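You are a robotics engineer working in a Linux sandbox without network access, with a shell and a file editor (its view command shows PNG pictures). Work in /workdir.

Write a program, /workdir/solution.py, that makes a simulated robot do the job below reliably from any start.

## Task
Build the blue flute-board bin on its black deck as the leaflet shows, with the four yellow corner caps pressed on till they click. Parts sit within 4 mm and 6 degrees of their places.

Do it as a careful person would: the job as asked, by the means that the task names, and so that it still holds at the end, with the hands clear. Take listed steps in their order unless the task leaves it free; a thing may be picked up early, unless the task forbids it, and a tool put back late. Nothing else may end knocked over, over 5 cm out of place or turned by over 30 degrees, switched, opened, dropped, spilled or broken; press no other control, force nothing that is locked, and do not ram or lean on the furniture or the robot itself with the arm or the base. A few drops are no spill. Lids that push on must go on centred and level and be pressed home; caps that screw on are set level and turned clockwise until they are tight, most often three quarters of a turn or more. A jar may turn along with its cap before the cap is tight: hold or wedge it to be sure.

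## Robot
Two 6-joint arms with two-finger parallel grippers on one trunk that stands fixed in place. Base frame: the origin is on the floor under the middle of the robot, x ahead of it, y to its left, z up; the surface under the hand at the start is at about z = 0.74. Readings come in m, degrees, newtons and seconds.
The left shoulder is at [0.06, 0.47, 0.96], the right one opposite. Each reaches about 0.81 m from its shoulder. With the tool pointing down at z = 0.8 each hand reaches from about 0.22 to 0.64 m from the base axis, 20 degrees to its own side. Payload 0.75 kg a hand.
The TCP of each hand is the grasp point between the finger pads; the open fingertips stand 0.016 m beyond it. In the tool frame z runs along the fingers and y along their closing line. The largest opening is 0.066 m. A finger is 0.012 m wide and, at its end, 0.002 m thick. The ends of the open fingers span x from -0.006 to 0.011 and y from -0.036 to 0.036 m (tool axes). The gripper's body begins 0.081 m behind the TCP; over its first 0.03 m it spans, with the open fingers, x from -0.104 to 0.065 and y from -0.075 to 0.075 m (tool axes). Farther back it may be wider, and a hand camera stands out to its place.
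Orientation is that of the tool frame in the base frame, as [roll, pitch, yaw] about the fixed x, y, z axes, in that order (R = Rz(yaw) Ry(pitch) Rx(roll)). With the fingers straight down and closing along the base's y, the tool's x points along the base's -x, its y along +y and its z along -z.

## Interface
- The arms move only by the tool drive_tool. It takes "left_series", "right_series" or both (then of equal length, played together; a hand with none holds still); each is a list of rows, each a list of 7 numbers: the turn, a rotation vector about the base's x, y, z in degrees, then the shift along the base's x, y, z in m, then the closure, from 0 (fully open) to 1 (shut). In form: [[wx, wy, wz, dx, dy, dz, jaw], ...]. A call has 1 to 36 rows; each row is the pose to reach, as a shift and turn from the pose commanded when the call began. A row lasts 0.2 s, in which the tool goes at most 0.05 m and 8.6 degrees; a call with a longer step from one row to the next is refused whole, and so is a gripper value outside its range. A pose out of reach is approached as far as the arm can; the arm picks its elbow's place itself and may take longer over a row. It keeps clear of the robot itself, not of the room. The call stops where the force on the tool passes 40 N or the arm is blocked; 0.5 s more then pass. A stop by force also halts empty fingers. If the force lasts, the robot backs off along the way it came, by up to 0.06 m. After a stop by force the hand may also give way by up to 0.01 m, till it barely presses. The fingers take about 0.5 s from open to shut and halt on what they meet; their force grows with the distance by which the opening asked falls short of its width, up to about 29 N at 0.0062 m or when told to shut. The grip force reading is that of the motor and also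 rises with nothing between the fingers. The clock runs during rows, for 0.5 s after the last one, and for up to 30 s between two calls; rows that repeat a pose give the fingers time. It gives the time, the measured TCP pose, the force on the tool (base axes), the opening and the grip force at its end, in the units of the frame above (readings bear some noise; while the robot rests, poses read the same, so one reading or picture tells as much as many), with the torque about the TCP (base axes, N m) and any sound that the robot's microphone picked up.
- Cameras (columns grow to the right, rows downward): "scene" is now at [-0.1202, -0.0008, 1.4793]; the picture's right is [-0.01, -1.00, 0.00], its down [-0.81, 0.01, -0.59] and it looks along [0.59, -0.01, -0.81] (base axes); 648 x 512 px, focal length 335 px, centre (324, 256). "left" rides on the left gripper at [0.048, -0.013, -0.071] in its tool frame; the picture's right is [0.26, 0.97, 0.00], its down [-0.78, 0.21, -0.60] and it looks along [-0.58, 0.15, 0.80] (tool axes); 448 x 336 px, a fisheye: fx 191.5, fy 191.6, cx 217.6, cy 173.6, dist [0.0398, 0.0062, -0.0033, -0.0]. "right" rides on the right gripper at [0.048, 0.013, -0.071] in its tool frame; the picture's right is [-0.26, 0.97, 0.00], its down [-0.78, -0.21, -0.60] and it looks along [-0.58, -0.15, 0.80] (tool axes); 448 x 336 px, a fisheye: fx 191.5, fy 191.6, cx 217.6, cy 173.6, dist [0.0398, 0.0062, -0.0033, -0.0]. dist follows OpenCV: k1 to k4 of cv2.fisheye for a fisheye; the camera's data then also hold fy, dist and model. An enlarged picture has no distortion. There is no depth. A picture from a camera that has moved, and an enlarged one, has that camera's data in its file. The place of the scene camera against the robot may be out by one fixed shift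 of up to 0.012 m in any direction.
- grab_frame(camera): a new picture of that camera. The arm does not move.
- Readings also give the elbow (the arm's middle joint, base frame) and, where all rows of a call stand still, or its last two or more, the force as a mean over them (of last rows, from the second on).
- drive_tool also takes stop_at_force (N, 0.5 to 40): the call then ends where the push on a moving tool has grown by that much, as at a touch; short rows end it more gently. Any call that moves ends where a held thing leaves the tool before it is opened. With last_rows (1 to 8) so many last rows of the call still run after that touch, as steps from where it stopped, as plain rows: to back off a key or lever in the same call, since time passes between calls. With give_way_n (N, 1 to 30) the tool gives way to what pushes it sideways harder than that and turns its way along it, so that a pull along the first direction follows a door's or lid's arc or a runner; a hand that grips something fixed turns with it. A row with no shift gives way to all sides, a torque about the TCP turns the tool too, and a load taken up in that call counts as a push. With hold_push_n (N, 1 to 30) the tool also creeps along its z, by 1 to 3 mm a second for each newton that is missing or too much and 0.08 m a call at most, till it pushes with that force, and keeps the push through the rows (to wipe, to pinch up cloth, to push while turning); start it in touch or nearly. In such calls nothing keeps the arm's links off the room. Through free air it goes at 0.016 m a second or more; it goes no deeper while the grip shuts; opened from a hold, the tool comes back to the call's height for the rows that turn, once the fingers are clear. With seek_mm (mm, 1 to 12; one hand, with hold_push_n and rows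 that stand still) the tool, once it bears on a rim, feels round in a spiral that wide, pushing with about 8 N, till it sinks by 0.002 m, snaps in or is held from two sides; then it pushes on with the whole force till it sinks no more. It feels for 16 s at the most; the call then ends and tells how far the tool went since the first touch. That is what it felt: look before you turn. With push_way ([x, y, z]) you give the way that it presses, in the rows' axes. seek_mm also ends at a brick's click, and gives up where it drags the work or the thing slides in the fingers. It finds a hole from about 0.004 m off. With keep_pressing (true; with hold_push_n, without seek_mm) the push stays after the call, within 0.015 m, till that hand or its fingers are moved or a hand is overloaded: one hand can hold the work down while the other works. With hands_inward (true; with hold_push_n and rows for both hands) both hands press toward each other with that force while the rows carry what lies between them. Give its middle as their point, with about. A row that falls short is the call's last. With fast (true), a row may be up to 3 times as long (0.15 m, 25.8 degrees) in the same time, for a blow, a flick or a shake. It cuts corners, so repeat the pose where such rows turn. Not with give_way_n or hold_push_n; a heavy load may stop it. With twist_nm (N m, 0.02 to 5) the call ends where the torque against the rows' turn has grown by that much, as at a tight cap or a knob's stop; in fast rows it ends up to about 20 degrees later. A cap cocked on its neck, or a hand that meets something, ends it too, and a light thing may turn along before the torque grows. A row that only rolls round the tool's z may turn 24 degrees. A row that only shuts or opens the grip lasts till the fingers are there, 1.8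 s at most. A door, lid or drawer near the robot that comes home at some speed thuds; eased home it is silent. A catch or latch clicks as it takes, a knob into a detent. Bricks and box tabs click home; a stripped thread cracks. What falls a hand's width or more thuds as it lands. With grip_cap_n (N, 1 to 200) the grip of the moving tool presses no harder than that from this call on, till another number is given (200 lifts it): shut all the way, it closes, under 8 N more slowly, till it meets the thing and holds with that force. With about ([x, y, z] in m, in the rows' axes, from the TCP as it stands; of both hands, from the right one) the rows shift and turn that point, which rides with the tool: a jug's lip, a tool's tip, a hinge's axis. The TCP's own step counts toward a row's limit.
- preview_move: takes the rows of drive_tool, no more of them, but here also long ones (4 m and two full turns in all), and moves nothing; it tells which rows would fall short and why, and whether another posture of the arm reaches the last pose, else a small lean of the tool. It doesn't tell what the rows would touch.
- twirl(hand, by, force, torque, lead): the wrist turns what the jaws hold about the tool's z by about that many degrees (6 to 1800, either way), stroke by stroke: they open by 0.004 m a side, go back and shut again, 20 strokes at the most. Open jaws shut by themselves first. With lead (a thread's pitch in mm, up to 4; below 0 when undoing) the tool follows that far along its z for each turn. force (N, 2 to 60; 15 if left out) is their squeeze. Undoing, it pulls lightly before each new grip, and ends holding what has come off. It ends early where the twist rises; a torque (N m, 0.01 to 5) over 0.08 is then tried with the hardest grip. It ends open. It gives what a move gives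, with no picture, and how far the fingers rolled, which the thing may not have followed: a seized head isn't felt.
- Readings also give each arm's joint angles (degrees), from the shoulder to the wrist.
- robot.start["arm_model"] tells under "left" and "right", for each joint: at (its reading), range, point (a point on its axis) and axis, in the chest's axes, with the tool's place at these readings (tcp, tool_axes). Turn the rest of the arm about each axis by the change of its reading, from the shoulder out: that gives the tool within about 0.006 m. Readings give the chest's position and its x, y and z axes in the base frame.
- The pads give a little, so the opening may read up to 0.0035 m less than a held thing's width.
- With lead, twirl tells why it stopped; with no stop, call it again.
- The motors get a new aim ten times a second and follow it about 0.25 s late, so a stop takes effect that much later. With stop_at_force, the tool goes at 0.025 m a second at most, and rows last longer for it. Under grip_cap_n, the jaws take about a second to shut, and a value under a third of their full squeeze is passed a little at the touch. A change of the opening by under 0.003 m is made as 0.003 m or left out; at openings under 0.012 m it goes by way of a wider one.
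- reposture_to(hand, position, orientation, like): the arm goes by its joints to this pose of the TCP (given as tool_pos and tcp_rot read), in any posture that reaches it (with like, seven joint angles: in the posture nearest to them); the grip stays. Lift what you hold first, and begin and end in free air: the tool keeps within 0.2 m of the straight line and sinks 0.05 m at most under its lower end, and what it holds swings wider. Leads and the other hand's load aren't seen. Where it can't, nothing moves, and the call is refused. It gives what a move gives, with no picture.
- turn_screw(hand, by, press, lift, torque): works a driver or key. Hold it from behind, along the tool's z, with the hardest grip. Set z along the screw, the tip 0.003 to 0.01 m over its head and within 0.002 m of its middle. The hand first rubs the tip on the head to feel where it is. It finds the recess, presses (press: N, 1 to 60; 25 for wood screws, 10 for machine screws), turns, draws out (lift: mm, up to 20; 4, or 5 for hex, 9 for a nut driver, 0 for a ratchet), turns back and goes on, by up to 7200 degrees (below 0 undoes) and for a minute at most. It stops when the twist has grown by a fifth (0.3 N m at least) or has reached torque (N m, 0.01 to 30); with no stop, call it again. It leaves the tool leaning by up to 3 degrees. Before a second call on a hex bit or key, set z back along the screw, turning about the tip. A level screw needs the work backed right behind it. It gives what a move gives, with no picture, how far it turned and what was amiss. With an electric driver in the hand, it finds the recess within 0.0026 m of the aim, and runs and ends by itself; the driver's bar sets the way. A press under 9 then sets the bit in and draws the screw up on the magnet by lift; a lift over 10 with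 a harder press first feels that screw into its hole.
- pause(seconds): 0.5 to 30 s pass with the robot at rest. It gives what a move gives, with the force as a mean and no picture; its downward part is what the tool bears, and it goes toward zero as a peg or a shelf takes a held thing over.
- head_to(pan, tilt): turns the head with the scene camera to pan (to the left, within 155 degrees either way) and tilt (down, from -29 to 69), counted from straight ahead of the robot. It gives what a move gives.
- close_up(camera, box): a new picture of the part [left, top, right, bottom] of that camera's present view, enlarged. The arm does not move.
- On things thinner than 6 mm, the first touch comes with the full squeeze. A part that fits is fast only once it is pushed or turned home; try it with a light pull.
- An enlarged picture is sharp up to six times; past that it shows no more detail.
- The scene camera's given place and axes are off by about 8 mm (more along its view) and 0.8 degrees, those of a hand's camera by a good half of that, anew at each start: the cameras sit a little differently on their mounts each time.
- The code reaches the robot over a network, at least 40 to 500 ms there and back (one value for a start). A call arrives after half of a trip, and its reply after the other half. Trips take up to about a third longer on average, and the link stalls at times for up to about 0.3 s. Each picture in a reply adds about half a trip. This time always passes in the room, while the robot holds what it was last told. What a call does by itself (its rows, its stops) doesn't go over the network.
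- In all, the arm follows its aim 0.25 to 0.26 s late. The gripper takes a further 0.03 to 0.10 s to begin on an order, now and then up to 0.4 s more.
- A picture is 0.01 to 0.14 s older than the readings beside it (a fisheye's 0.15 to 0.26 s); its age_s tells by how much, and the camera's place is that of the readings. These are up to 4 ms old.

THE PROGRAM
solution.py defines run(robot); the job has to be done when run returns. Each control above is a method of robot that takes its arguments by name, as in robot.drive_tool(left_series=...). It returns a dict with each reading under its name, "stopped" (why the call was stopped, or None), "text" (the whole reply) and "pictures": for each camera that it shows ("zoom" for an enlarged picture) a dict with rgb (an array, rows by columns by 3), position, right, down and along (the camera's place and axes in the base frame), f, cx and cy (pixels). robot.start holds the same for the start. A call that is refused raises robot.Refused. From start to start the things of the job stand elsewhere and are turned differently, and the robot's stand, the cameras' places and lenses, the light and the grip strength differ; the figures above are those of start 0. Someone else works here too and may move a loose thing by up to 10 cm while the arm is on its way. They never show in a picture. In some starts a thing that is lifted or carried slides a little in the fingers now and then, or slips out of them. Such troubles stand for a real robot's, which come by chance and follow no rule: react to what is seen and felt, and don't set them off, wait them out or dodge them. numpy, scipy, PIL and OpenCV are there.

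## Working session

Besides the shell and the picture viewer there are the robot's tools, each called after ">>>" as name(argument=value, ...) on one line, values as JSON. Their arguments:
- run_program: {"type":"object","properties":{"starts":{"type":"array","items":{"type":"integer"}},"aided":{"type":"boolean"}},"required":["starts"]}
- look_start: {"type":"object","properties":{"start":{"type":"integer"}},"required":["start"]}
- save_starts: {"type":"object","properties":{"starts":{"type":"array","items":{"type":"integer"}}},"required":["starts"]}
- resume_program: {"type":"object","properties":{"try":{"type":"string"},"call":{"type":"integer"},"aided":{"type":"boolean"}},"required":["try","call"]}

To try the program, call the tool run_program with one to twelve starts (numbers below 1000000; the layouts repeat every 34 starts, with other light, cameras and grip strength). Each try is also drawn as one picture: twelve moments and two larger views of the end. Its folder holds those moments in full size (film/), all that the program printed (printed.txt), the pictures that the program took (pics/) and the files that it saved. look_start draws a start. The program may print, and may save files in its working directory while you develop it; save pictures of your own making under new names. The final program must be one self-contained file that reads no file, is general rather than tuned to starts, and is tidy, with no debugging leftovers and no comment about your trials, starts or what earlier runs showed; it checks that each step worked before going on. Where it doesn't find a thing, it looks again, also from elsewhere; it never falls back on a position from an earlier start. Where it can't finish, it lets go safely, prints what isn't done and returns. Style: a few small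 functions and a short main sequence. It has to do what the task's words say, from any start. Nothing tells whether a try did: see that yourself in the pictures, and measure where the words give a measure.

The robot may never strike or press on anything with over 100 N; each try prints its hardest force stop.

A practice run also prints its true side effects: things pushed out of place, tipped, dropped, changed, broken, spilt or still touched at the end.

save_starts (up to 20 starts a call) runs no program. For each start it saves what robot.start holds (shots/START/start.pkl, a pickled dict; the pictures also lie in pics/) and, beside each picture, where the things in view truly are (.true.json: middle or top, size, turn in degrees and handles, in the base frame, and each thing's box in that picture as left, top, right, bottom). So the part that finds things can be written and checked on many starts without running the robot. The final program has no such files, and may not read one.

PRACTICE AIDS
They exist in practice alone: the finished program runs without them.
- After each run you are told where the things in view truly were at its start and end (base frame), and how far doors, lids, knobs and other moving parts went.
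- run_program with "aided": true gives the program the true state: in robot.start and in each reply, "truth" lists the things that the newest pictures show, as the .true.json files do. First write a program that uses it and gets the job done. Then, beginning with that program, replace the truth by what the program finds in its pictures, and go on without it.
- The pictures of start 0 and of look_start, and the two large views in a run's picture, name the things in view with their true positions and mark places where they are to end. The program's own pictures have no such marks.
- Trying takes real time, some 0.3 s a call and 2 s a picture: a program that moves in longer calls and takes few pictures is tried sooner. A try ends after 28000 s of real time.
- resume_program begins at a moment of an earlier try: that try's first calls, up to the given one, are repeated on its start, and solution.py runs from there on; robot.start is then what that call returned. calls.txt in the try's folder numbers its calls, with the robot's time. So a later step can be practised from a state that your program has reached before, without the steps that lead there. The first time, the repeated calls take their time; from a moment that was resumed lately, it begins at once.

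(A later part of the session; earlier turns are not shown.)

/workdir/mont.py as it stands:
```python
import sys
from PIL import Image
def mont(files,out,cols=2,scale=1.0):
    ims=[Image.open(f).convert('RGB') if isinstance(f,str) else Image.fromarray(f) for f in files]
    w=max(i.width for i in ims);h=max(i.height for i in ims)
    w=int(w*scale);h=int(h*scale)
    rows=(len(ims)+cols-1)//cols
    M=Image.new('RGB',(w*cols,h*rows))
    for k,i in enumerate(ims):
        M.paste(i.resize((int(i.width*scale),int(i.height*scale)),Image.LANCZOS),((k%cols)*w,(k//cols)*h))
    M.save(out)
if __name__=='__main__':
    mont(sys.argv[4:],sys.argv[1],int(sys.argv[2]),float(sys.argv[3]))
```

View /workdir/v/a.png

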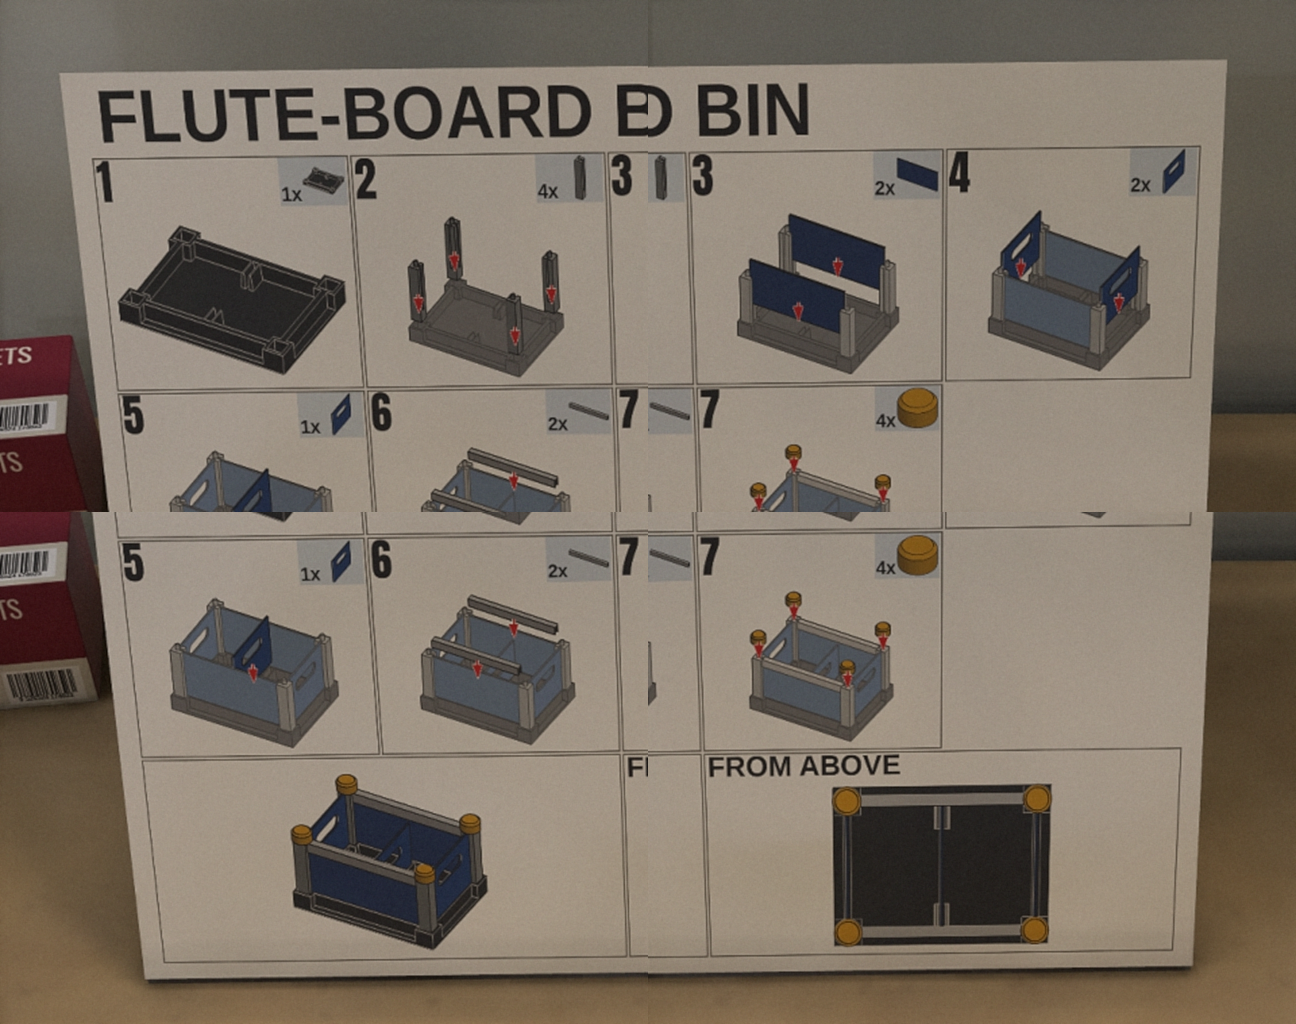

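View /workdir/v/b.png

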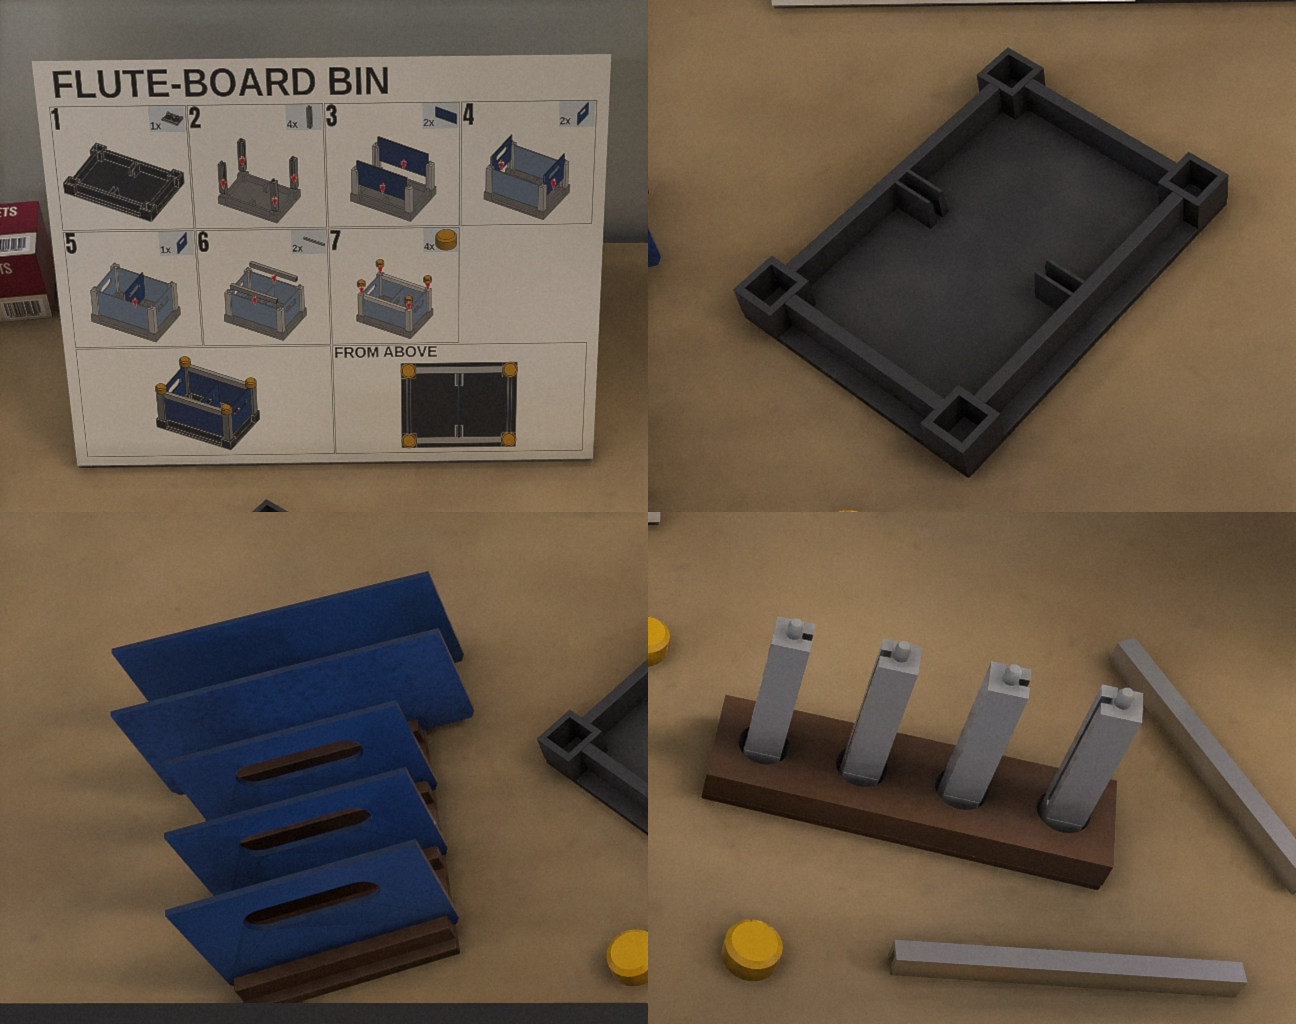

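```bash
cd /workdir; cat > lay.py <<'EOF'
import json,glob,sys
for s in range(20):
    th={}
    for c in ['scene','left','right']:
        for t in json.load(open(f'shots/{s}/pics/000_{c}.true.json'))['things']:
            th[(t['name'],tuple(t['centre']))]=t
    print('start',s)
    names=sorted(set(k[0] for k in th))
    for n in names:
        L=[t for k,t in th.items() if k[0]==n]
        print('  ',n[:12],L[0]['size'],L[0]['foot_top_z'],' '.join('(%.3f %.3f %d)'%(t['centre'][0],t['centre'][1],t['yaw']) for t in L))
EOF
python3 lay.py; python3 mont.py v/a.png 3 0.7 shots/{2,3,4,5,6,7,8,9,10}/pics/000_scene.png
```

```text
start 0
   bin deck [0.229, 0.169, 0.028] [0.74, 0.768] (0.354 0.103 -59)
   corner cap [0.03, 0.03, 0.016] [0.74, 0.756] (0.568 0.051 -56) (0.309 -0.130 13) (0.365 -0.272 -27) (0.230 -0.082 13)
   edge channel [0.178, 0.012, 0.016] [0.74, 0.756] (0.494 -0.187 -90) (0.367 -0.362 153)
   grooved corn [0.02, 0.02, 0.121] [0.746, 0.867] (0.603 -0.093 -101) (0.593 -0.147 -11) (0.583 -0.201 -101) (0.573 -0.255 -11)
   long bin wal [0.189, 0.004, 0.087] [0.748, 0.835] (0.559 0.383 -104) (0.608 0.371 -104)
   short bin wa [0.129, 0.004, 0.09] [0.748, 0.837] (0.414 0.421 -104) (0.462 0.408 -104) (0.511 0.396 -104)
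start 1
   bin deck [0.229, 0.169, 0.028] [0.74, 0.768] (0.426 0.118 -37)
   corner cap [0.03, 0.03, 0.016] [0.74, 0.756] (0.245 0.177 -55) (0.209 -0.139 -96) (0.313 -0.164 68) (0.530 -0.125 -136)
   edge channel [0.178, 0.012, 0.016] [0.74, 0.756] (0.301 -0.326 86) (0.437 -0.442 -162)
   grooved corn [0.02, 0.02, 0.121] [0.746, 0.867] (0.437 -0.184 -107) (0.421 -0.236 -17) (0.406 -0.289 -107) (0.390 -0.342 -17)
   long bin wal [0.189, 0.004, 0.087] [0.748, 0.835] (0.389 0.394 -71) (0.436 0.411 -71)
   short bin wa [0.129, 0.004, 0.09] [0.748, 0.837] (0.248 0.344 -71) (0.295 0.361 -71) (0.342 0.377 -71)
start 2
   bin deck [0.229, 0.169, 0.028] [0.74, 0.768] (0.449 0.019 85)
   corner cap [0.03, 0.03, 0.016] [0.74, 0.756] (0.548 -0.147 -173) (0.225 -0.071 -163) (0.289 -0.131 161) (0.370 -0.141 -24)
   edge channel [0.178, 0.012, 0.016] [0.74, 0.756] (0.621 -0.188 -91) (0.241 -0.347 97)
   grooved corn [0.02, 0.02, 0.121] [0.746, 0.867] (0.480 -0.224 -119) (0.454 -0.272 -29) (0.427 -0.320 -119) (0.400 -0.368 -29)
   long bin wal [0.189, 0.004, 0.087] [0.748, 0.835] (0.485 0.310 -58) (0.527 0.337 -58)
   short bin wa [0.129, 0.004, 0.09] [0.748, 0.837] (0.358 0.230 -58) (0.401 0.256 -58) (0.443 0.283 -58)
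start 3
   bin deck [0.229, 0.169, 0.028] [0.74, 0.768] (0.461 0.038 -4)
   corner cap [0.03, 0.03, 0.016] [0.74, 0.756] (0.255 0.087 -88) (0.262 -0.043 177) (0.383 -0.186 84) (0.512 -0.101 -179)
   edge channel [0.178, 0.012, 0.016] [0.74, 0.756] (0.491 -0.316 84) (0.555 -0.488 -29)
   grooved corn [0.02, 0.02, 0.121] [0.746, 0.867] (0.590 -0.194 -89) (0.591 -0.249 1) (0.593 -0.304 -89) (0.594 -0.359 1)
   long bin wal [0.189, 0.004, 0.087] [0.748, 0.835] (0.479 0.308 -100) (0.528 0.299 -100)
   short bin wa [0.129, 0.004, 0.09] [0.748, 0.837] (0.331 0.334 -100) (0.381 0.325 -100) (0.430 0.317 -100)
start 4
   bin deck [0.229, 0.169, 0.028] [0.74, 0.768] (0.321 0.116 80)
   corner cap [0.03, 0.03, 0.016] [0.74, 0.756] (0.466 -0.321 -75) (0.615 0.220 131) (0.638 -0.304 97) (0.457 -0.222 62)
   edge channel [0.178, 0.012, 0.016] [0.74, 0.756] (0.335 -0.353 -37) (0.303 -0.140 150)
   grooved corn [0.02, 0.02, 0.121] [0.746, 0.867] (0.526 -0.053 -88) (0.528 -0.108 2) (0.530 -0.163 -88) (0.532 -0.218 2)
   long bin wal [0.189, 0.004, 0.087] [0.748, 0.835] (0.392 0.412 -71) (0.440 0.428 -71)
   short bin wa [0.129, 0.004, 0.09] [0.748, 0.837] (0.250 0.364 -71) (0.297 0.380 -71) (0.345 0.396 -71)
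start 5
   bin deck [0.229, 0.169, 0.028] [0.74, 0.768] (0.436 0.137 -9)
   corner cap [0.03, 0.03, 0.016] [0.74, 0.756] (0.454 -0.032 -44) (0.460 -0.150 -8) (0.450 -0.365 -80) (0.644 0.130 80)
   edge channel [0.178, 0.012, 0.016] [0.74, 0.756] (0.510 -0.147 -92) (0.368 -0.151 65)
   grooved corn [0.02, 0.02, 0.121] [0.746, 0.867] (0.677 -0.114 -96) (0.672 -0.169 -6) (0.666 -0.224 -96) (0.660 -0.278 -6)
   long bin wal [0.189, 0.004, 0.087] [0.748, 0.835] (0.653 0.391 -81) (0.702 0.399 -81)
   short bin wa [0.129, 0.004, 0.09] [0.748, 0.837] (0.504 0.369 -81) (0.554 0.376 -81) (0.603 0.384 -81)
start 6
   bin deck [0.229, 0.169, 0.028] [0.74, 0.768] (0.294 0.158 83)
   corner cap [0.03, 0.03, 0.016] [0.74, 0.756] (0.305 -0.152 8) (0.546 -0.160 39) (0.212 -0.315 16) (0.304 -0.063 -169)
   edge channel [0.178, 0.012, 0.016] [0.74, 0.756] (0.244 -0.141 -84) (0.285 -0.016 -2)
   grooved corn [0.02, 0.02, 0.121] [0.746, 0.867] (0.406 -0.144 -74) (0.421 -0.197 16) (0.436 -0.250 -74) (0.451 -0.303 16)
   long bin wal [0.189, 0.004, 0.087] [0.748, 0.835] (0.368 0.424 -93) (0.418 0.421 -93)
   short bin wa [0.129, 0.004, 0.09] [0.748, 0.837] (0.218 0.432 -93) (0.268 0.429 -93) (0.318 0.426 -93)
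start 7
   bin deck [0.229, 0.169, 0.028] [0.74, 0.768] (0.456 0.055 -173)
   corner cap [0.03, 0.03, 0.016] [0.74, 0.756] (0.637 -0.338 8) (0.448 -0.246 14) (0.522 -0.492 126) (0.497 -0.105 -99)
   edge channel [0.178, 0.012, 0.016] [0.74, 0.756] (0.284 -0.353 -85) (0.335 -0.158 8)
   grooved corn [0.02, 0.02, 0.121] [0.746, 0.867] (0.519 -0.193 -86) (0.523 -0.248 4) (0.526 -0.303 -86) (0.529 -0.358 4)
   long bin wal [0.189, 0.004, 0.087] [0.748, 0.835] (0.417 0.350 -63) (0.462 0.373 -63)
   short bin wa [0.129, 0.004, 0.09] [0.748, 0.837] (0.284 0.281 -63) (0.328 0.304 -63) (0.373 0.327 -63)
start 8
   bin deck [0.229, 0.169, 0.028] [0.74, 0.768] (0.365 0.175 169)
   corner cap [0.03, 0.03, 0.016] [0.74, 0.756] (0.725 -0.267 -138) (0.407 0.016 164) (0.633 -0.127 83) (0.489 0.019 -162)
   edge channel [0.178, 0.012, 0.016] [0.74, 0.756] (0.262 -0.231 -90) (0.500 -0.101 -174)
   grooved corn [0.02, 0.02, 0.121] [0.746, 0.867] (0.470 -0.171 -118) (0.443 -0.219 -28) (0.417 -0.268 -118) (0.391 -0.316 -28)
   long bin wal [0.189, 0.004, 0.087] [0.748, 0.835] (0.500 0.397 -102) (0.549 0.387 -102)
   short bin wa [0.129, 0.004, 0.09] [0.748, 0.837] (0.353 0.429 -102) (0.402 0.418 -102) (0.451 0.408 -102)
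start 9
   bin deck [0.229, 0.169, 0.028] [0.74, 0.768] (0.564 -0.007 -110)
   corner cap [0.03, 0.03, 0.016] [0.74, 0.756] (0.309 -0.196 69) (0.702 -0.181 -144) (0.391 -0.017 92) (0.708 -0.291 144)
   edge channel [0.178, 0.012, 0.016] [0.74, 0.756] (0.335 -0.320 -83) (0.405 -0.203 -98)
   grooved corn [0.02, 0.02, 0.121] [0.746, 0.867] (0.557 -0.202 -117) (0.532 -0.251 -27) (0.507 -0.300 -117) (0.483 -0.349 -27)
   long bin wal [0.189, 0.004, 0.087] [0.748, 0.835] (0.444 0.323 -96) (0.494 0.318 -96)
   short bin wa [0.129, 0.004, 0.09] [0.748, 0.837] (0.295 0.340 -96) (0.344 0.334 -96) (0.394 0.329 -96)
start 10
   bin deck [0.229, 0.169, 0.028] [0.74, 0.768] (0.524 0.038 -111)
   corner cap [0.03, 0.03, 0.016] [0.74, 0.756] (0.364 -0.126 44) (0.679 -0.419 89) (0.650 -0.220 -122) (0.520 -0.155 60)
   edge channel [0.178, 0.012, 0.016] [0.74, 0.756] (0.305 -0.234 90) (0.459 -0.340 -89)
   grooved corn [0.02, 0.02, 0.121] [0.746, 0.867] (0.562 -0.257 -102) (0.551 -0.311 -12) (0.539 -0.365 -102) (0.528 -0.419 -12)
   long bin wal [0.189, 0.004, 0.087] [0.748, 0.835] (0.564 0.311 -113) (0.610 0.292 -113)
   short bin wa [0.129, 0.004, 0.09] [0.748, 0.837] (0.426 0.370 -113) (0.472 0.351 -113) (0.518 0.331 -113)
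start 11
   bin deck [0.229, 0.169, 0.028] [0.74, 0.768] (0.354 0.073 22)
   corner cap [0.03, 0.03, 0.016] [0.74, 0.756] (0.526 -0.005 107) (0.361 -0.197 162) (0.394 -0.116 -162) (0.586 -0.404 -27)
   edge channel [0.178, 0.012, 0.016] [0.74, 0.756] (0.271 -0.225 57) (0.307 -0.392 42)
   grooved corn [0.02, 0.02, 0.121] [0.746, 0.867] (0.506 -0.119 -71) (0.524 -0.171 19) (0.542 -0.223 -71) (0.560 -0.275 19)
   long bin wal [0.189, 0.004, 0.087] [0.748, 0.835] (0.498 0.334 -93) (0.548 0.332 -93)
   short bin wa [0.129, 0.004, 0.09] [0.748, 0.837] (0.348 0.342 -93) (0.398 0.340 -93) (0.448 0.337 -93)
start 12
   bin deck [0.229, 0.169, 0.028] [0.74, 0.768] (0.554 0.081 177)
   corner cap [0.03, 0.03, 0.016] [0.74, 0.756] (0.327 -0.037 -105) (0.390 0.115 -139) (0.397 0.045 -25) (0.515 -0.344 91)
   edge channel [0.178, 0.012, 0.016] [0.74, 0.756] (0.412 -0.233 -101) (0.394 -0.092 6)
   grooved corn [0.02, 0.02, 0.121] [0.746, 0.867] (0.642 -0.092 -74) (0.657 -0.145 16) (0.672 -0.198 -74) (0.687 -0.251 16)
   long bin wal [0.189, 0.004, 0.087] [0.748, 0.835] (0.496 0.319 -93) (0.546 0.317 -93)
   short bin wa [0.129, 0.004, 0.09] [0.748, 0.837] (0.347 0.326 -93) (0.396 0.324 -93) (0.446 0.322 -93)
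start 13
   bin deck [0.229, 0.169, 0.028] [0.74, 0.768] (0.336 0.119 -176)
   corner cap [0.03, 0.03, 0.016] [0.74, 0.756] (0.325 -0.179 148) (0.579 0.108 114) (0.660 -0.235 -162) (0.423 -0.082 -167)
   edge channel [0.178, 0.012, 0.016] [0.74, 0.756] (0.298 -0.013 179) (0.444 -0.244 -150)
   grooved corn [0.02, 0.02, 0.121] [0.746, 0.867] (0.569 0.025 -81) (0.578 -0.029 9) (0.587 -0.083 -81) (0.596 -0.138 9)
   long bin wal [0.189, 0.004, 0.087] [0.748, 0.835] (0.496 0.415 -81) (0.546 0.423 -81)
   short bin wa [0.129, 0.004, 0.09] [0.748, 0.837] (0.348 0.391 -81) (0.398 0.399 -81) (0.447 0.407 -81)
start 14
   bin deck [0.229, 0.169, 0.028] [0.74, 0.768] (0.483 0.083 -41)
   corner cap [0.03, 0.03, 0.016] [0.74, 0.756] (0.288 0.055 -177) (0.473 -0.125 28) (0.541 -0.108 -52) (0.624 -0.417 44)
   edge channel [0.178, 0.012, 0.016] [0.74, 0.756] (0.367 -0.225 101) (0.293 -0.131 -96)
   grooved corn [0.02, 0.02, 0.121] [0.746, 0.867] (0.574 -0.176 -89) (0.575 -0.231 1) (0.576 -0.286 -89) (0.577 -0.341 1)
   long bin wal [0.189, 0.004, 0.087] [0.748, 0.835] (0.506 0.364 -96) (0.556 0.359 -96)
   short bin wa [0.129, 0.004, 0.09] [0.748, 0.837] (0.357 0.381 -96) (0.407 0.375 -96) (0.456 0.370 -96)
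start 15
   bin deck [0.229, 0.169, 0.028] [0.74, 0.768] (0.603 0.122 120)
   corner cap [0.03, 0.03, 0.016] [0.74, 0.756] (0.405 -0.279 91) (0.374 0.216 -166) (0.344 -0.094 27) (0.569 -0.229 68)
   edge channel [0.178, 0.012, 0.016] [0.74, 0.756] (0.407 -0.008 85) (0.470 -0.164 -99)
   grooved corn [0.02, 0.02, 0.121] [0.746, 0.867] (0.662 -0.124 -76) (0.676 -0.177 14) (0.689 -0.231 -76) (0.703 -0.284 14)
   long bin wal [0.189, 0.004, 0.087] [0.748, 0.835] (0.483 0.389 -103) (0.532 0.378 -103)
   short bin wa [0.129, 0.004, 0.09] [0.748, 0.837] (0.337 0.423 -103) (0.386 0.412 -103) (0.434 0.401 -103)
start 16
   bin deck [0.229, 0.169, 0.028] [0.74, 0.768] (0.504 0.162 -91)
   corner cap [0.03, 0.03, 0.016] [0.74, 0.756] (0.495 -0.004 -54) (0.412 -0.048 98) (0.653 0.163 77) (0.613 -0.190 -5)
   edge channel [0.178, 0.012, 0.016] [0.74, 0.756] (0.369 -0.176 -92) (0.343 0.099 125)
   grooved corn [0.02, 0.02, 0.121] [0.746, 0.867] (0.541 -0.087 -92) (0.539 -0.142 -2) (0.537 -0.197 -92) (0.535 -0.252 -2)
   long bin wal [0.189, 0.004, 0.087] [0.748, 0.835] (0.500 0.481 -80) (0.549 0.489 -80)
   short bin wa [0.129, 0.004, 0.09] [0.748, 0.837] (0.352 0.456 -80) (0.402 0.464 -80) (0.451 0.472 -80)
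start 17
   bin deck [0.229, 0.169, 0.028] [0.74, 0.768] (0.430 0.222 -179)
   corner cap [0.03, 0.03, 0.016] [0.74, 0.756] (0.283 0.087 -158) (0.626 0.120 37) (0.379 -0.283 153) (0.233 -0.116 154)
   edge channel [0.178, 0.012, 0.016] [0.74, 0.756] (0.605 -0.088 -82) (0.312 0.002 -161)
   grooved corn [0.02, 0.02, 0.121] [0.746, 0.867] (0.494 0.042 -101) (0.484 -0.012 -11) (0.474 -0.066 -101) (0.463 -0.120 -11)
   long bin wal [0.189, 0.004, 0.087] [0.748, 0.835] (0.500 0.444 -94) (0.549 0.440 -94)
   short bin wa [0.129, 0.004, 0.09] [0.748, 0.837] (0.350 0.455 -94) (0.400 0.451 -94) (0.450 0.448 -94)
start 18
   bin deck [0.229, 0.169, 0.028] [0.74, 0.768] (0.523 0.089 -22)
   corner cap [0.03, 0.03, 0.016] [0.74, 0.756] (0.471 -0.110 105) (0.478 -0.164 -9) (0.658 -0.166 -176) (0.540 -0.343 88)
   edge channel [0.178, 0.012, 0.016] [0.74, 0.756] (0.351 -0.250 66) (0.435 -0.330 85)
   grooved corn [0.02, 0.02, 0.121] [0.746, 0.867] (0.557 -0.078 -88) (0.558 -0.133 2) (0.560 -0.188 -88) (0.562 -0.243 2)
   long bin wal [0.189, 0.004, 0.087] [0.748, 0.835] (0.516 0.368 -74) (0.565 0.382 -74)
   short bin wa [0.129, 0.004, 0.09] [0.748, 0.837] (0.372 0.327 -74) (0.420 0.341 -74) (0.468 0.355 -74)
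start 19
   bin deck [0.229, 0.169, 0.028] [0.74, 0.768] (0.477 0.144 7)
   corner cap [0.03, 0.03, 0.016] [0.74, 0.756] (0.408 -0.102 101) (0.639 0.170 -62) (0.483 -0.112 -59) (0.710 -0.358 -39)
   edge channel [0.178, 0.012, 0.016] [0.74, 0.756] (0.329 -0.200 101) (0.482 -0.249 99)
   grooved corn [0.02, 0.02, 0.121] [0.746, 0.867] (0.562 -0.047 -60) (0.589 -0.095 30) (0.617 -0.142 -60) (0.645 -0.190 30)
   long bin wal [0.189, 0.004, 0.087] [0.748, 0.835] (0.604 0.415 -84) (0.654 0.420 -84)
   short bin wa [0.129, 0.004, 0.09] [0.748, 0.837] (0.455 0.399 -84) (0.504 0.404 -84) (0.554 0.410 -84)
```

View /workdir/v/a.png

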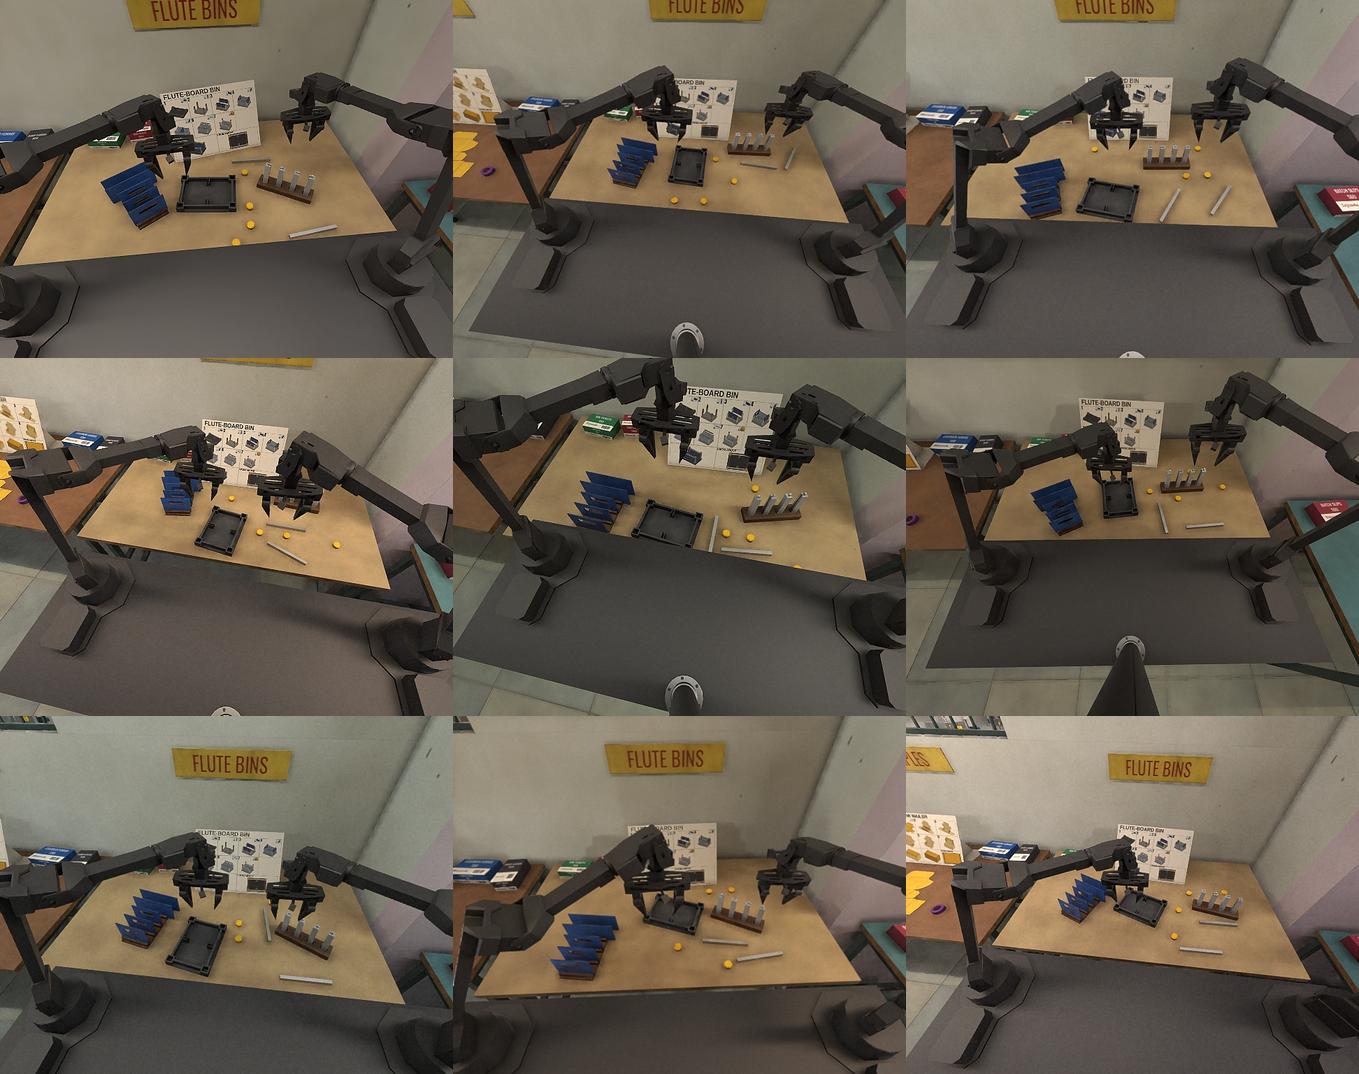

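```bash
cd /workdir; cat > dev.py <<'EOF'
import numpy as np, time, os, json
from scipy.spatial.transform import Rotation as Rot
def RPY(r): return Rot.from_euler('xyz',r,degrees=True).as_matrix()
def rv(R): return Rot.from_matrix(R).as_rotvec(degrees=True)
def Rv(w): return Rot.from_rotvec(w,degrees=True).as_matrix()
def tool(az,tilt=0):
    "fingers down, leaning forward (towards azimuth az) by tilt"
    return Rv([0,0,az])@Rv([0,-tilt,0])@np.diag([-1.,1,-1])
class Bot:
    def __init__(s,robot):
        s.r=robot; s.o=robot.start; s.jaw={'left':0,'right':0}
    def pose(s,h): return np.array(s.o[h+'_tool_pos']),RPY(s.o[h+'_tcp_rot'])
    def step(s,h,d,w=(0,0,0),n=None,hold=0,speed=0.035,**k):
        d=np.array(d,float); w=np.array(w,float)
        if n is None: n=int(max(1,np.ceil(np.linalg.norm(d)/speed),np.ceil(np.linalg.norm(w)/7)))
        rows=[list(w*(i+1)/n)+list(d*(i+1)/n)+[s.jaw[h]] for i in range(n)]
        rows+=[rows[-1]]*hold
        s.o=s.r.drive_tool(**{h+'_series':rows},**k); return s.o
    def go(s,h,p,R=None,it=1,**k):
        for i in range(it):
            p0,R0=s.pose(h)
            w=rv(R@R0.T) if R is not None else np.zeros(3)
            s.step(h,np.array(p)-p0,w,**k)
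        return s.o
    def grip(s,h,j,n=4,**k):
        s.jaw[h]=j; return s.step(h,[0,0,0],n=n,**k)
    def show(s,h,tag=''):
        o=s.o; print(tag,'t',o['t'],o[h+'_tool_pos'],o[h+'_tcp_rot'],'F',o[h+'_ft_force'],'op',o[h+'_opening'],o[h+'_finger_force'],o['stopped'])
EOF
cat > solution.py <<'EOF'
import sys,os,time
print(os.getcwd(),os.listdir('.'),os.cpu_count())
sys.path.insert(0,'/workdir')
from dev import *
def run(robot):
    b=Bot(robot)
    t0=time.time()
    b.go('left',[0.25,0.5,1.1]); 
    h='right'
    P=np.array([0.42,-0.05,0.9]); R=tool(50,10)
    for i in range(6):
        b.go(h,P,R); p,Rr=b.pose(h); print('err',np.round((p-P)*1000,1),np.round(rv(Rr@R.T),2),b.o[h+'_ft_force'],b.o['t'],time.time()-t0)
    print(b.o['text'])
    for ax in range(3):
      for sg in [1,-1]:
        for i in range(8):
            d=np.zeros(3); d[ax]=0.001*sg
            p0,R0=b.pose(h); b.step(h,d); p,Rr=b.pose(h); print('step',d*1000,np.round((p-p0)*1000,1),np.round(rv(Rr@R0.T),2),b.o[h+'_ft_force'])
    print(time.time()-t0)
    robot.grab_frame(camera='right'); print(time.time()-t0)
    o=robot.close_up(camera='right',box=[112,84,336,252]); print(time.time()-t0,o['text'])
    o=robot.close_up(camera='right',box=[100,0,250,112]); print(time.time()-t0,o['text'])
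    robot.grab_frame(camera='scene'); print(time.time()-t0)
    # posts
    b.go(h,[0.42,-0.2,0.95],tool(20,0))
    b.go(h,[0.45,-0.275,0.90],tool(-29,0),it=2); b.show(h)
    robot.grab_frame(camera='right')
    o=robot.close_up(camera='right',box=[112,84,336,252])
    o=robot.close_up(camera='right',box=[168,100,280,184])
    b.go(h,[0.45,-0.275,0.90],tool(151,0),it=2); b.show(h)
    robot.grab_frame(camera='right')
    o=robot.close_up(camera='right',box=[112,84,336,252])
    o=robot.close_up(camera='right',box=[168,100,280,184])
    print(time.time()-t0)
EOF
```

```text
(no output)
```

>>> run_program(starts=[2], aided=true)

```text
start 2: the program ran to its end; ended at 57 s after 70 calls; force stops 0; side effects: none; picture: runs/004_start2/film.png
truly, at the start (base frame, m): bin deck middle [0.449, 0.019, 0.754], turned 85.0 degrees; grooved corner post middle [0.48, -0.224, 0.806], turned -119.0 degrees; grooved corner post middle [0.454, -0.272, 0.806], turned -29.0 degrees; grooved corner post middle [0.427, -0.32, 0.806], turned -119.0 degrees; grooved corner post middle [0.4, -0.368, 0.806], turned -29.0 degrees; long bin wall middle [0.485, 0.31, 0.791], turned -58.0 degrees; edge channel middle [0.621, -0.188, 0.748], turned -91.0 degrees; long bin wall middle [0.527, 0.337, 0.791], turned -58.0 degrees; edge channel middle [0.241, -0.347, 0.748], turned 97.0 degrees; short bin wall middle [0.358, 0.23, 0.793], turned -58.0 degrees; short bin wall middle [0.401, 0.256, 0.793], turned -58.0 degrees; short bin wall middle [0.443, 0.283, 0.793], turned -58.0 degrees; corner cap middle [0.548, -0.147, 0.748], turned -173.0 degrees; corner cap middle [0.225, -0.071, 0.748], turned -163.0 degrees; corner cap middle [0.289, -0.131, 0.748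], turned 161.0 degrees; corner cap middle [0.37, -0.141, 0.748], turned -24.0 degrees
truly, at the end (base frame, m): bin deck middle [0.449, 0.019, 0.754], turned 85.0 degrees; grooved corner post middle [0.48, -0.224, 0.806], turned -119.0 degrees; grooved corner post middle [0.454, -0.272, 0.806], turned -29.0 degrees; grooved corner post middle [0.427, -0.32, 0.806], turned -119.0 degrees; grooved corner post middle [0.4, -0.368, 0.806], turned -29.0 degrees; long bin wall middle [0.485, 0.31, 0.791], turned -58.0 degrees; edge channel middle [0.621, -0.188, 0.748], turned -91.0 degrees; long bin wall middle [0.527, 0.337, 0.791], turned -58.0 degrees; edge channel middle [0.241, -0.347, 0.748], turned 97.0 degrees; short bin wall middle [0.358, 0.23, 0.793], turned -58.0 degrees; short bin wall middle [0.401, 0.256, 0.793], turned -58.0 degrees; short bin wall middle [0.443, 0.283, 0.793], turned -58.0 degrees; corner cap middle [0.548, -0.147, 0.748], turned -173.0 degrees; corner cap middle [0.225, -0.071, 0.748], turned -163.0 degrees; corner cap middle [0.289, -0.131, 0.748], turned 161.0 degrees; corner cap middle [0.37, -0.141, 0.748], turned -24.0 degrees
 [0. 1. 0.] [-0.7  0.7  0.1] [0. 0. 0.] [-1.8, -4.1, -3.6]
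step [0. 1. 0.] [-0.1 -0.1  0.3] [-0.08  0.06  0.  ] [-6.0, -7.9, -5.1]
step [0. 1. 0.] [-0.1  1.1  1. ] [ 0.15 -0.13 -0.  ] [-7.4, -8.3, -4.2]
step [0. 1. 0.] [-0.1  1.   2. ] [ 0.15 -0.13  0.  ] [-8.2, -11.2, -3.7]
step [0. 1. 0.] [0.9 1.6 2.1] [ 0.23 -0.19 -0.  ] [-8.9, -10.8, -3.8]
step [0. 1. 0.] [-0.6  0.9  0.6] [0. 0. 0.] [-9.2, -11.0, -2.6]
step [0. 1. 0.] [0.2 1.5 1.9] [ 0.15 -0.13  0.  ] [-9.6, -13.7, -3.3]
step [ 0. -1.  0.] [0.1 0.2 0.1] [ 0.08 -0.06  0.  ] [-6.4, -7.6, -1.0]
step [ 0. -1.  0.] [ 0.   0.  -0.1] [0. 0. 0.] [4.8, 5.2, 2.2]
step [ 0. -1.  0.] [-0.4 -0.9 -0.9] [-0.15  0.13 -0.  ] [6.2, 7.7, 3.2]
step [ 0. -1.  0.] [ 0.5 -0.3 -0.2] [0. 0. 0.] [5.9, 9.2, 2.8]
step [ 0. -1.  0.] [-1.1 -1.4 -3.1] [-0.23  0.19  0.  ] [8.2, 9.4, 1.9]
step [ 0. -1.  0.] [ 0.  -0.5 -0.3] [-0.14 -0.01 -0.02] [8.2, 10.7, 2.6]
step [ 0. -1.  0.] [ 0.1 -1.6 -1.5] [-0.08  0.06 -0.  ] [9.0, 11.3, 1.5]
step [ 0. -1.  0.] [ 0.2 -0.3 -0.7] [0. 0. 0.] [8.3, 11.6, 1.6]
step [0. 0. 1.] [ 0.5 -0.5 -0.1] [0. 0. 0.] [6.7, 9.2, 0.9]
step [0. 0. 1.] [ 0.  -0.1 -0.2] [-0.08  0.06  0.  ] [10.0, 10.6, 0.2]
step [0. 0. 1.] [-0.3 -0.4  0. ] [-0.08  0.06 -0.  ] [3.5, 4.8, -2.1]
step [0. 0. 1.] [-0.4 -0.5  0. ] [-0.15  0.13  0.  ] [3.5, 4.1, -2.0]
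step [0. 0. 1.] [ 0.  -0.1  0.2] [0. 0. 0.] [3.9, 4.6, -3.5]
step [0. 0. 1.] [-0.5 -0.7  0.1] [-0.15  0.13  0.  ] [-0.1, 0.0, -4.0]
step [0. 0. 1.] [ 0.  -0.2  0.2] [0. 0. 0.] [2.0, 2.8, -3.8]
step [0. 0. 1.] [-0.4 -0.4  0.4] [-0.15  0.13 -0.  ] [-2.8, -3.3, -5.5]
step [ 0.  0. -1.] [0.1 0.  0.3] [0. 0. 0.] [4.1, 5.1, -1.9]
step [ 0.  0. -1.] [0.3 0.3 0.2] [ 0.08 -0.06 -0.  ] [5.6, 6.2, -1.3]
step [ 0.  0. -1.] [-0.1  0.3  0.3] [ 0.08 -0.06  0.  ] [3.9, 3.7, -1.0]
step [ 0.  0. -1.] [0.8 0.3 0. ] [ 0.15 -0.13 -0.  ] [8.2, 9.4, 0.4]
step [ 0.  0. -1.] [ 0.4  0.4 -0.1] [ 0.15 -0.13 -0.  ] [9.0, 12.2, 1.4]
step [ 0.  0. -1.] [ 0.  -0.2 -0.1] [0. 0. 0.] [9.4, 11.1, 0.5]
step [ 0.  0. -1.] [ 0.1  0.4 -0.2] [ 0.15 -0.13 -0.  ] [7.5, 8.5, 1.2]
step [ 0.  0. -1.] [ 0.  -0.1  0. ] [0. 0. 0.] [5.7, 7.9, 1.1]
22.680748462677002
23.252392530441284
23.658811569213867 1.66 times; it has an f, cx and cy of its own
24.00564742088318 1.96 times; it has an f, cx and cy of its own
24.403707027435303
 t 51.4 [0.4507, -0.2752, 0.9035] [179.6, 0.4, 150.7] F [7.9, 4.6, 1.6] op 0.0661 0.0 None
 t 56.6 [0.449, -0.2769, 0.9057] [179.1, 1.6, 32.0] F [-6.7, -2.2, 1.0] op 0.0661 0.0 None
30.984883785247803
```

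```bash
cd /workdir; d=$(ls -d runs/* | tail -1); cat $d/printed.txt; ls $d/pics
```

```text
/workdir/runs/004_start2 ['.link', 'solution.py', 'printed.txt', 'pics'] 2
err [-2.7 -5.5  1.3] [ 0.16  0.51 -0.21] [-11.5, -11.5, -0.9] 5.5 2.582557201385498
err [1.3 2.3 0.2] [0.34 0.1  0.15] [-11.2, -14.5, -2.5] 6.3 3.134746551513672
err [ 1.4  1.7 -0.7] [ 0.01 -0.14  0.18] [5.4, 6.2, 3.0] 7.1 3.5550601482391357
err [ 0.3  0.2 -3.2] [-0.29  0.12  0.18] [7.8, 8.3, 2.3] 7.8 3.9070534706115723
err [-0.4 -0.6 -4.8] [-0.31  0.26 -0.2 ] [9.0, 9.1, 0.7] 8.6 4.266259670257568
err [-0.5 -0.5 -6. ] [-0.31  0.26 -0.2 ] [10.7, 13.1, 0.7] 9.4 4.660519599914551
t: 9.4
left_tool_pos: [0.2517, 0.5, 1.105]
left_tcp_rot: [-179.5, -0.9, 180.0]
left_ft_force: [2.6, -0.1, -3.6]
left_moment: [0.1, -0.2, 0.05]
left_opening: 0.0661
left_finger_force: 0.0
left_joint angles: [-9.3, -29.8, 0.0, 109.2, 0.4, 101.6, -9.3]
left_elbow: [-0.0359, 0.454, 1.25]
right_tool_pos: [0.4195, -0.0505, 0.894]
right_tcp_rot: [-180.0, 9.6, -130.2]
right_ft_force: [10.7, 13.1, 0.7]
right_moment: [-0.14, 0.22, 0.03]
right_opening: 0.0661
right_finger_force: 0.1
right_joint angles: [49.4, 37.0, 0.0, 67.0, 0.0, 66.4, -0.5]
right_elbow: [0.209, -0.297, 1.1641]
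right joints allow a turn about the tool's z of: [170.0, -170.0]
chest position: [0.0001, -0.0, 0.96]
chest axes: [[1.0, 0.0, 0.0], [0.0, 1.0, 0.0], [0.0, 0.0, 1.0]]
head pan, tilt: [-5.1, 48.8]
step [1. 0. 0.] [-0.1  0.   0. ] [0. 0. 0.] [4.9, 4.2, -2.3]
step [1. 0. 0.] [0.1 0.  0.2] [0. 0. 0.] [-0.5, -0.2, -2.1]
step [1. 0. 0.] [0.  0.1 0.2] [0. 0. 0.] [0.0, 1.2, -2.8]
step [1. 0. 0.] [0.6 0.1 1.3] [ 0.08 -0.06  0.  ] [-6.7, -7.3, -4.4]
step [1. 0. 0.] [0.9 0.1 0.8] [ 0.01 -0.14 -0.02] [-6.8, -7.2, -4.6]
step [1. 0. 0.] [ 1.1 -0.4  0.6] [ 0.08 -0.06 -0.  ] [-7.1, -7.1, -4.3]
step [1. 0. 0.] [1.  0.2 2.1] [ 0.15 -0.13 -0.  ] [-8.4, -8.7, -3.5]
step [1. 0. 0.] [ 1.2 -0.2  0.7] [ 0.08 -0.06  0.  ] [-8.9, -9.6, -3.2]
step [-1.  0.  0.] [0.3 0.  0.3] [0. 0. 0.] [-1.7, -1.2, -1.8]
step [-1.  0.  0.] [0.1 0.  0.1] [0. 0. 0.] [2.5, 2.1, -0.4]
step [-1.  0.  0.] [-0.1  0.   0. ] [0. 0. 0.] [6.0, 6.3, 1.2]
step [-1.  0.  0.] [-1.   0.6 -0.2] [0. 0. 0.] [4.3, 4.5, 1.0]
step [-1.  0.  0.] [-0.4  0.2 -0.3] [0. 0. 0.] [7.9, 10.0, 2.1]
step [-1.  0.  0.] [-0.7 -0.7 -1.5] [-0.15  0.13  0.  ] [9.8, 10.6, 1.8]
step [-1.  0.  0.] [-0.9  0.1 -0.8] [-0.08  0.06 -0.  ] [9.6, 11.3, 1.3]
step [-1.  0.  0.] [-0.5 -0.4 -0.6] [0. 0. 0.] [10.2, 12.1, 1.2]
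step [0. 1. 0.] [-1.3  1.2  0.1] [0.06 0.08 0.02] [2.1, 2.5, -1.6]
step [0. 1. 0.] [-0.7  0.7  0.1] [0. 0. 0.] [-1.8, -4.1, -3.6]
step [0. 1. 0.] [-0.1 -0.1  0.3] [-0.08  0.06  0.  ] [-6.0, -7.9, -5.1]
step [0. 1. 0.] [-0.1  1.1  1. ] [ 0.15 -0.13 -0.  ] [-7.4, -8.3, -4.2]
step [0. 1. 0.] [-0.1  1.   2. ] [ 0.15 -0.13  0.  ] [-8.2, -11.2, -3.7]
step [0. 1. 0.] [0.9 1.6 2.1] [ 0.23 -0.19 -0.  ] [-8.9, -10.8, -3.8]
step [0. 1. 0.] [-0.6  0.9  0.6] [0. 0. 0.] [-9.2, -11.0, -2.6]
step [0. 1. 0.] [0.2 1.5 1.9] [ 0.15 -0.13  0.  ] [-9.6, -13.7, -3.3]
step [ 0. -1.  0.] [0.1 0.2 0.1] [ 0.08 -0.06  0.  ] [-6.4, -7.6, -1.0]
step [ 0. -1.  0.] [ 0.   0.  -0.1] [0. 0. 0.] [4.8, 5.2, 2.2]
step [ 0. -1.  0.] [-0.4 -0.9 -0.9] [-0.15  0.13 -0.  ] [6.2, 7.7, 3.2]
step [ 0. -1.  0.] [ 0.5 -0.3 -0.2] [0. 0. 0.] [5.9, 9.2, 2.8]
step [ 0. -1.  0.] [-1.1 -1.4 -3.1] [-0.23  0.19  0.  ] [8.2, 9.4, 1.9]
step [ 0. -1.  0.] [ 0.  -0.5 -0.3] [-0.14 -0.01 -0.02] [8.2, 10.7, 2.6]
step [ 0. -1.  0.] [ 0.1 -1.6 -1.5] [-0.08  0.06 -0.  ] [9.0, 11.3, 1.5]
step [ 0. -1.  0.] [ 0.2 -0.3 -0.7] [0. 0. 0.] [8.3, 11.6, 1.6]
step [0. 0. 1.] [ 0.5 -0.5 -0.1] [0. 0. 0.] [6.7, 9.2, 0.9]
step [0. 0. 1.] [ 0.  -0.1 -0.2] [-0.08  0.06  0.  ] [10.0, 10.6, 0.2]
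step [0. 0. 1.] [-0.3 -0.4  0. ] [-0.08  0.06 -0.  ] [3.5, 4.8, -2.1]
step [0. 0. 1.] [-0.4 -0.5  0. ] [-0.15  0.13  0.  ] [3.5, 4.1, -2.0]
step [0. 0. 1.] [ 0.  -0.1  0.2] [0. 0. 0.] [3.9, 4.6, -3.5]
step [0. 0. 1.] [-0.5 -0.7  0.1] [-0.15  0.13  0.  ] [-0.1, 0.0, -4.0]
step [0. 0. 1.] [ 0.  -0.2  0.2] [0. 0. 0.] [2.0, 2.8, -3.8]
step [0. 0. 1.] [-0.4 -0.4  0.4] [-0.15  0.13 -0.  ] [-2.8, -3.3, -5.5]
step [ 0.  0. -1.] [0.1 0.  0.3] [0. 0. 0.] [4.1, 5.1, -1.9]
step [ 0.  0. -1.] [0.3 0.3 0.2] [ 0.08 -0.06 -0.  ] [5.6, 6.2, -1.3]
step [ 0.  0. -1.] [-0.1  0.3  0.3] [ 0.08 -0.06  0.  ] [3.9, 3.7, -1.0]
step [ 0.  0. -1.] [0.8 0.3 0. ] [ 0.15 -0.13 -0.  ] [8.2, 9.4, 0.4]
step [ 0.  0. -1.] [ 0.4  0.4 -0.1] [ 0.15 -0.13 -0.  ] [9.0, 12.2, 1.4]
step [ 0.  0. -1.] [ 0.  -0.2 -0.1] [0. 0. 0.] [9.4, 11.1, 0.5]
step [ 0.  0. -1.] [ 0.1  0.4 -0.2] [ 0.15 -0.13 -0.  ] [7.5, 8.5, 1.2]
step [ 0.  0. -1.] [ 0.  -0.1  0. ] [0. 0. 0.] [5.7, 7.9, 1.1]
22.680748462677002
23.252392530441284
23.658811569213867 1.66 times; it has an f, cx and cy of its own
24.00564742088318 1.96 times; it has an f, cx and cy of its own
24.403707027435303
 t 51.4 [0.4507, -0.2752, 0.9035] [179.6, 0.4, 150.7] F [7.9, 4.6, 1.6] op 0.0661 0.0 None
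 t 56.6 [0.449, -0.2769, 0.9057] [179.1, 1.6, 32.0] F [-6.7, -2.2, 1.0] op 0.0661 0.0 None
30.984883785247803
000_left.json
000_left.png
000_right.json
000_right.png
000_scene.json
000_scene.png
064_right.json
064_right.png
065_zoom.json
065_zoom.png
066_zoom.json
066_zoom.png
067_scene.json
067_scene.png
071_right.json
071_right.png
072_zoom.json
072_zoom.png
073_zoom.json
073_zoom.png
077_right.json
077_right.png
078_zoom.json
078_zoom.png
079_zoom.json
079_zoom.png
```

```bash
cd /workdir/runs/004_start2/pics; python3 /workdir/mont.py /workdir/v/a.png 3 1 064_right.png 065_zoom.png 066_zoom.png 071_right.png 072_zoom.png 073_zoom.png 077_right.png 078_zoom.png 079_zoom.png; cat 065_zoom.json 066_zoom.json 064_right.json
```

```text
{"position": [0.3708, -0.0863, 0.9604], "right": [-0.5744, 0.8174, 0.0431], "down": [0.583, 0.3716, 0.7225], "along": [0.5746, 0.4401, -0.69], "f": 318.6, "cx": 207.9, "cy": 236.7, "age_s": 0.205}{"position": [0.3708, -0.0863, 0.9603], "right": [-0.5744, 0.8174, 0.0431], "down": [0.583, 0.3716, 0.7225], "along": [0.5746, 0.4401, -0.69], "f": 374.7, "cx": 362.6, "cy": 554.2, "age_s": 0.205}{"position": [0.3708, -0.0863, 0.9604], "right": [-0.5744, 0.8174, 0.0431], "down": [0.583, 0.3716, 0.7225], "along": [0.5746, 0.4401, -0.69], "f": 191.5, "cx": 217.6, "cy": 173.6, "fy": 191.6, "dist": [0.0398, 0.0062, -0.0033, -0.0], "model": "fisheye", "age_s": 0.182}
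```

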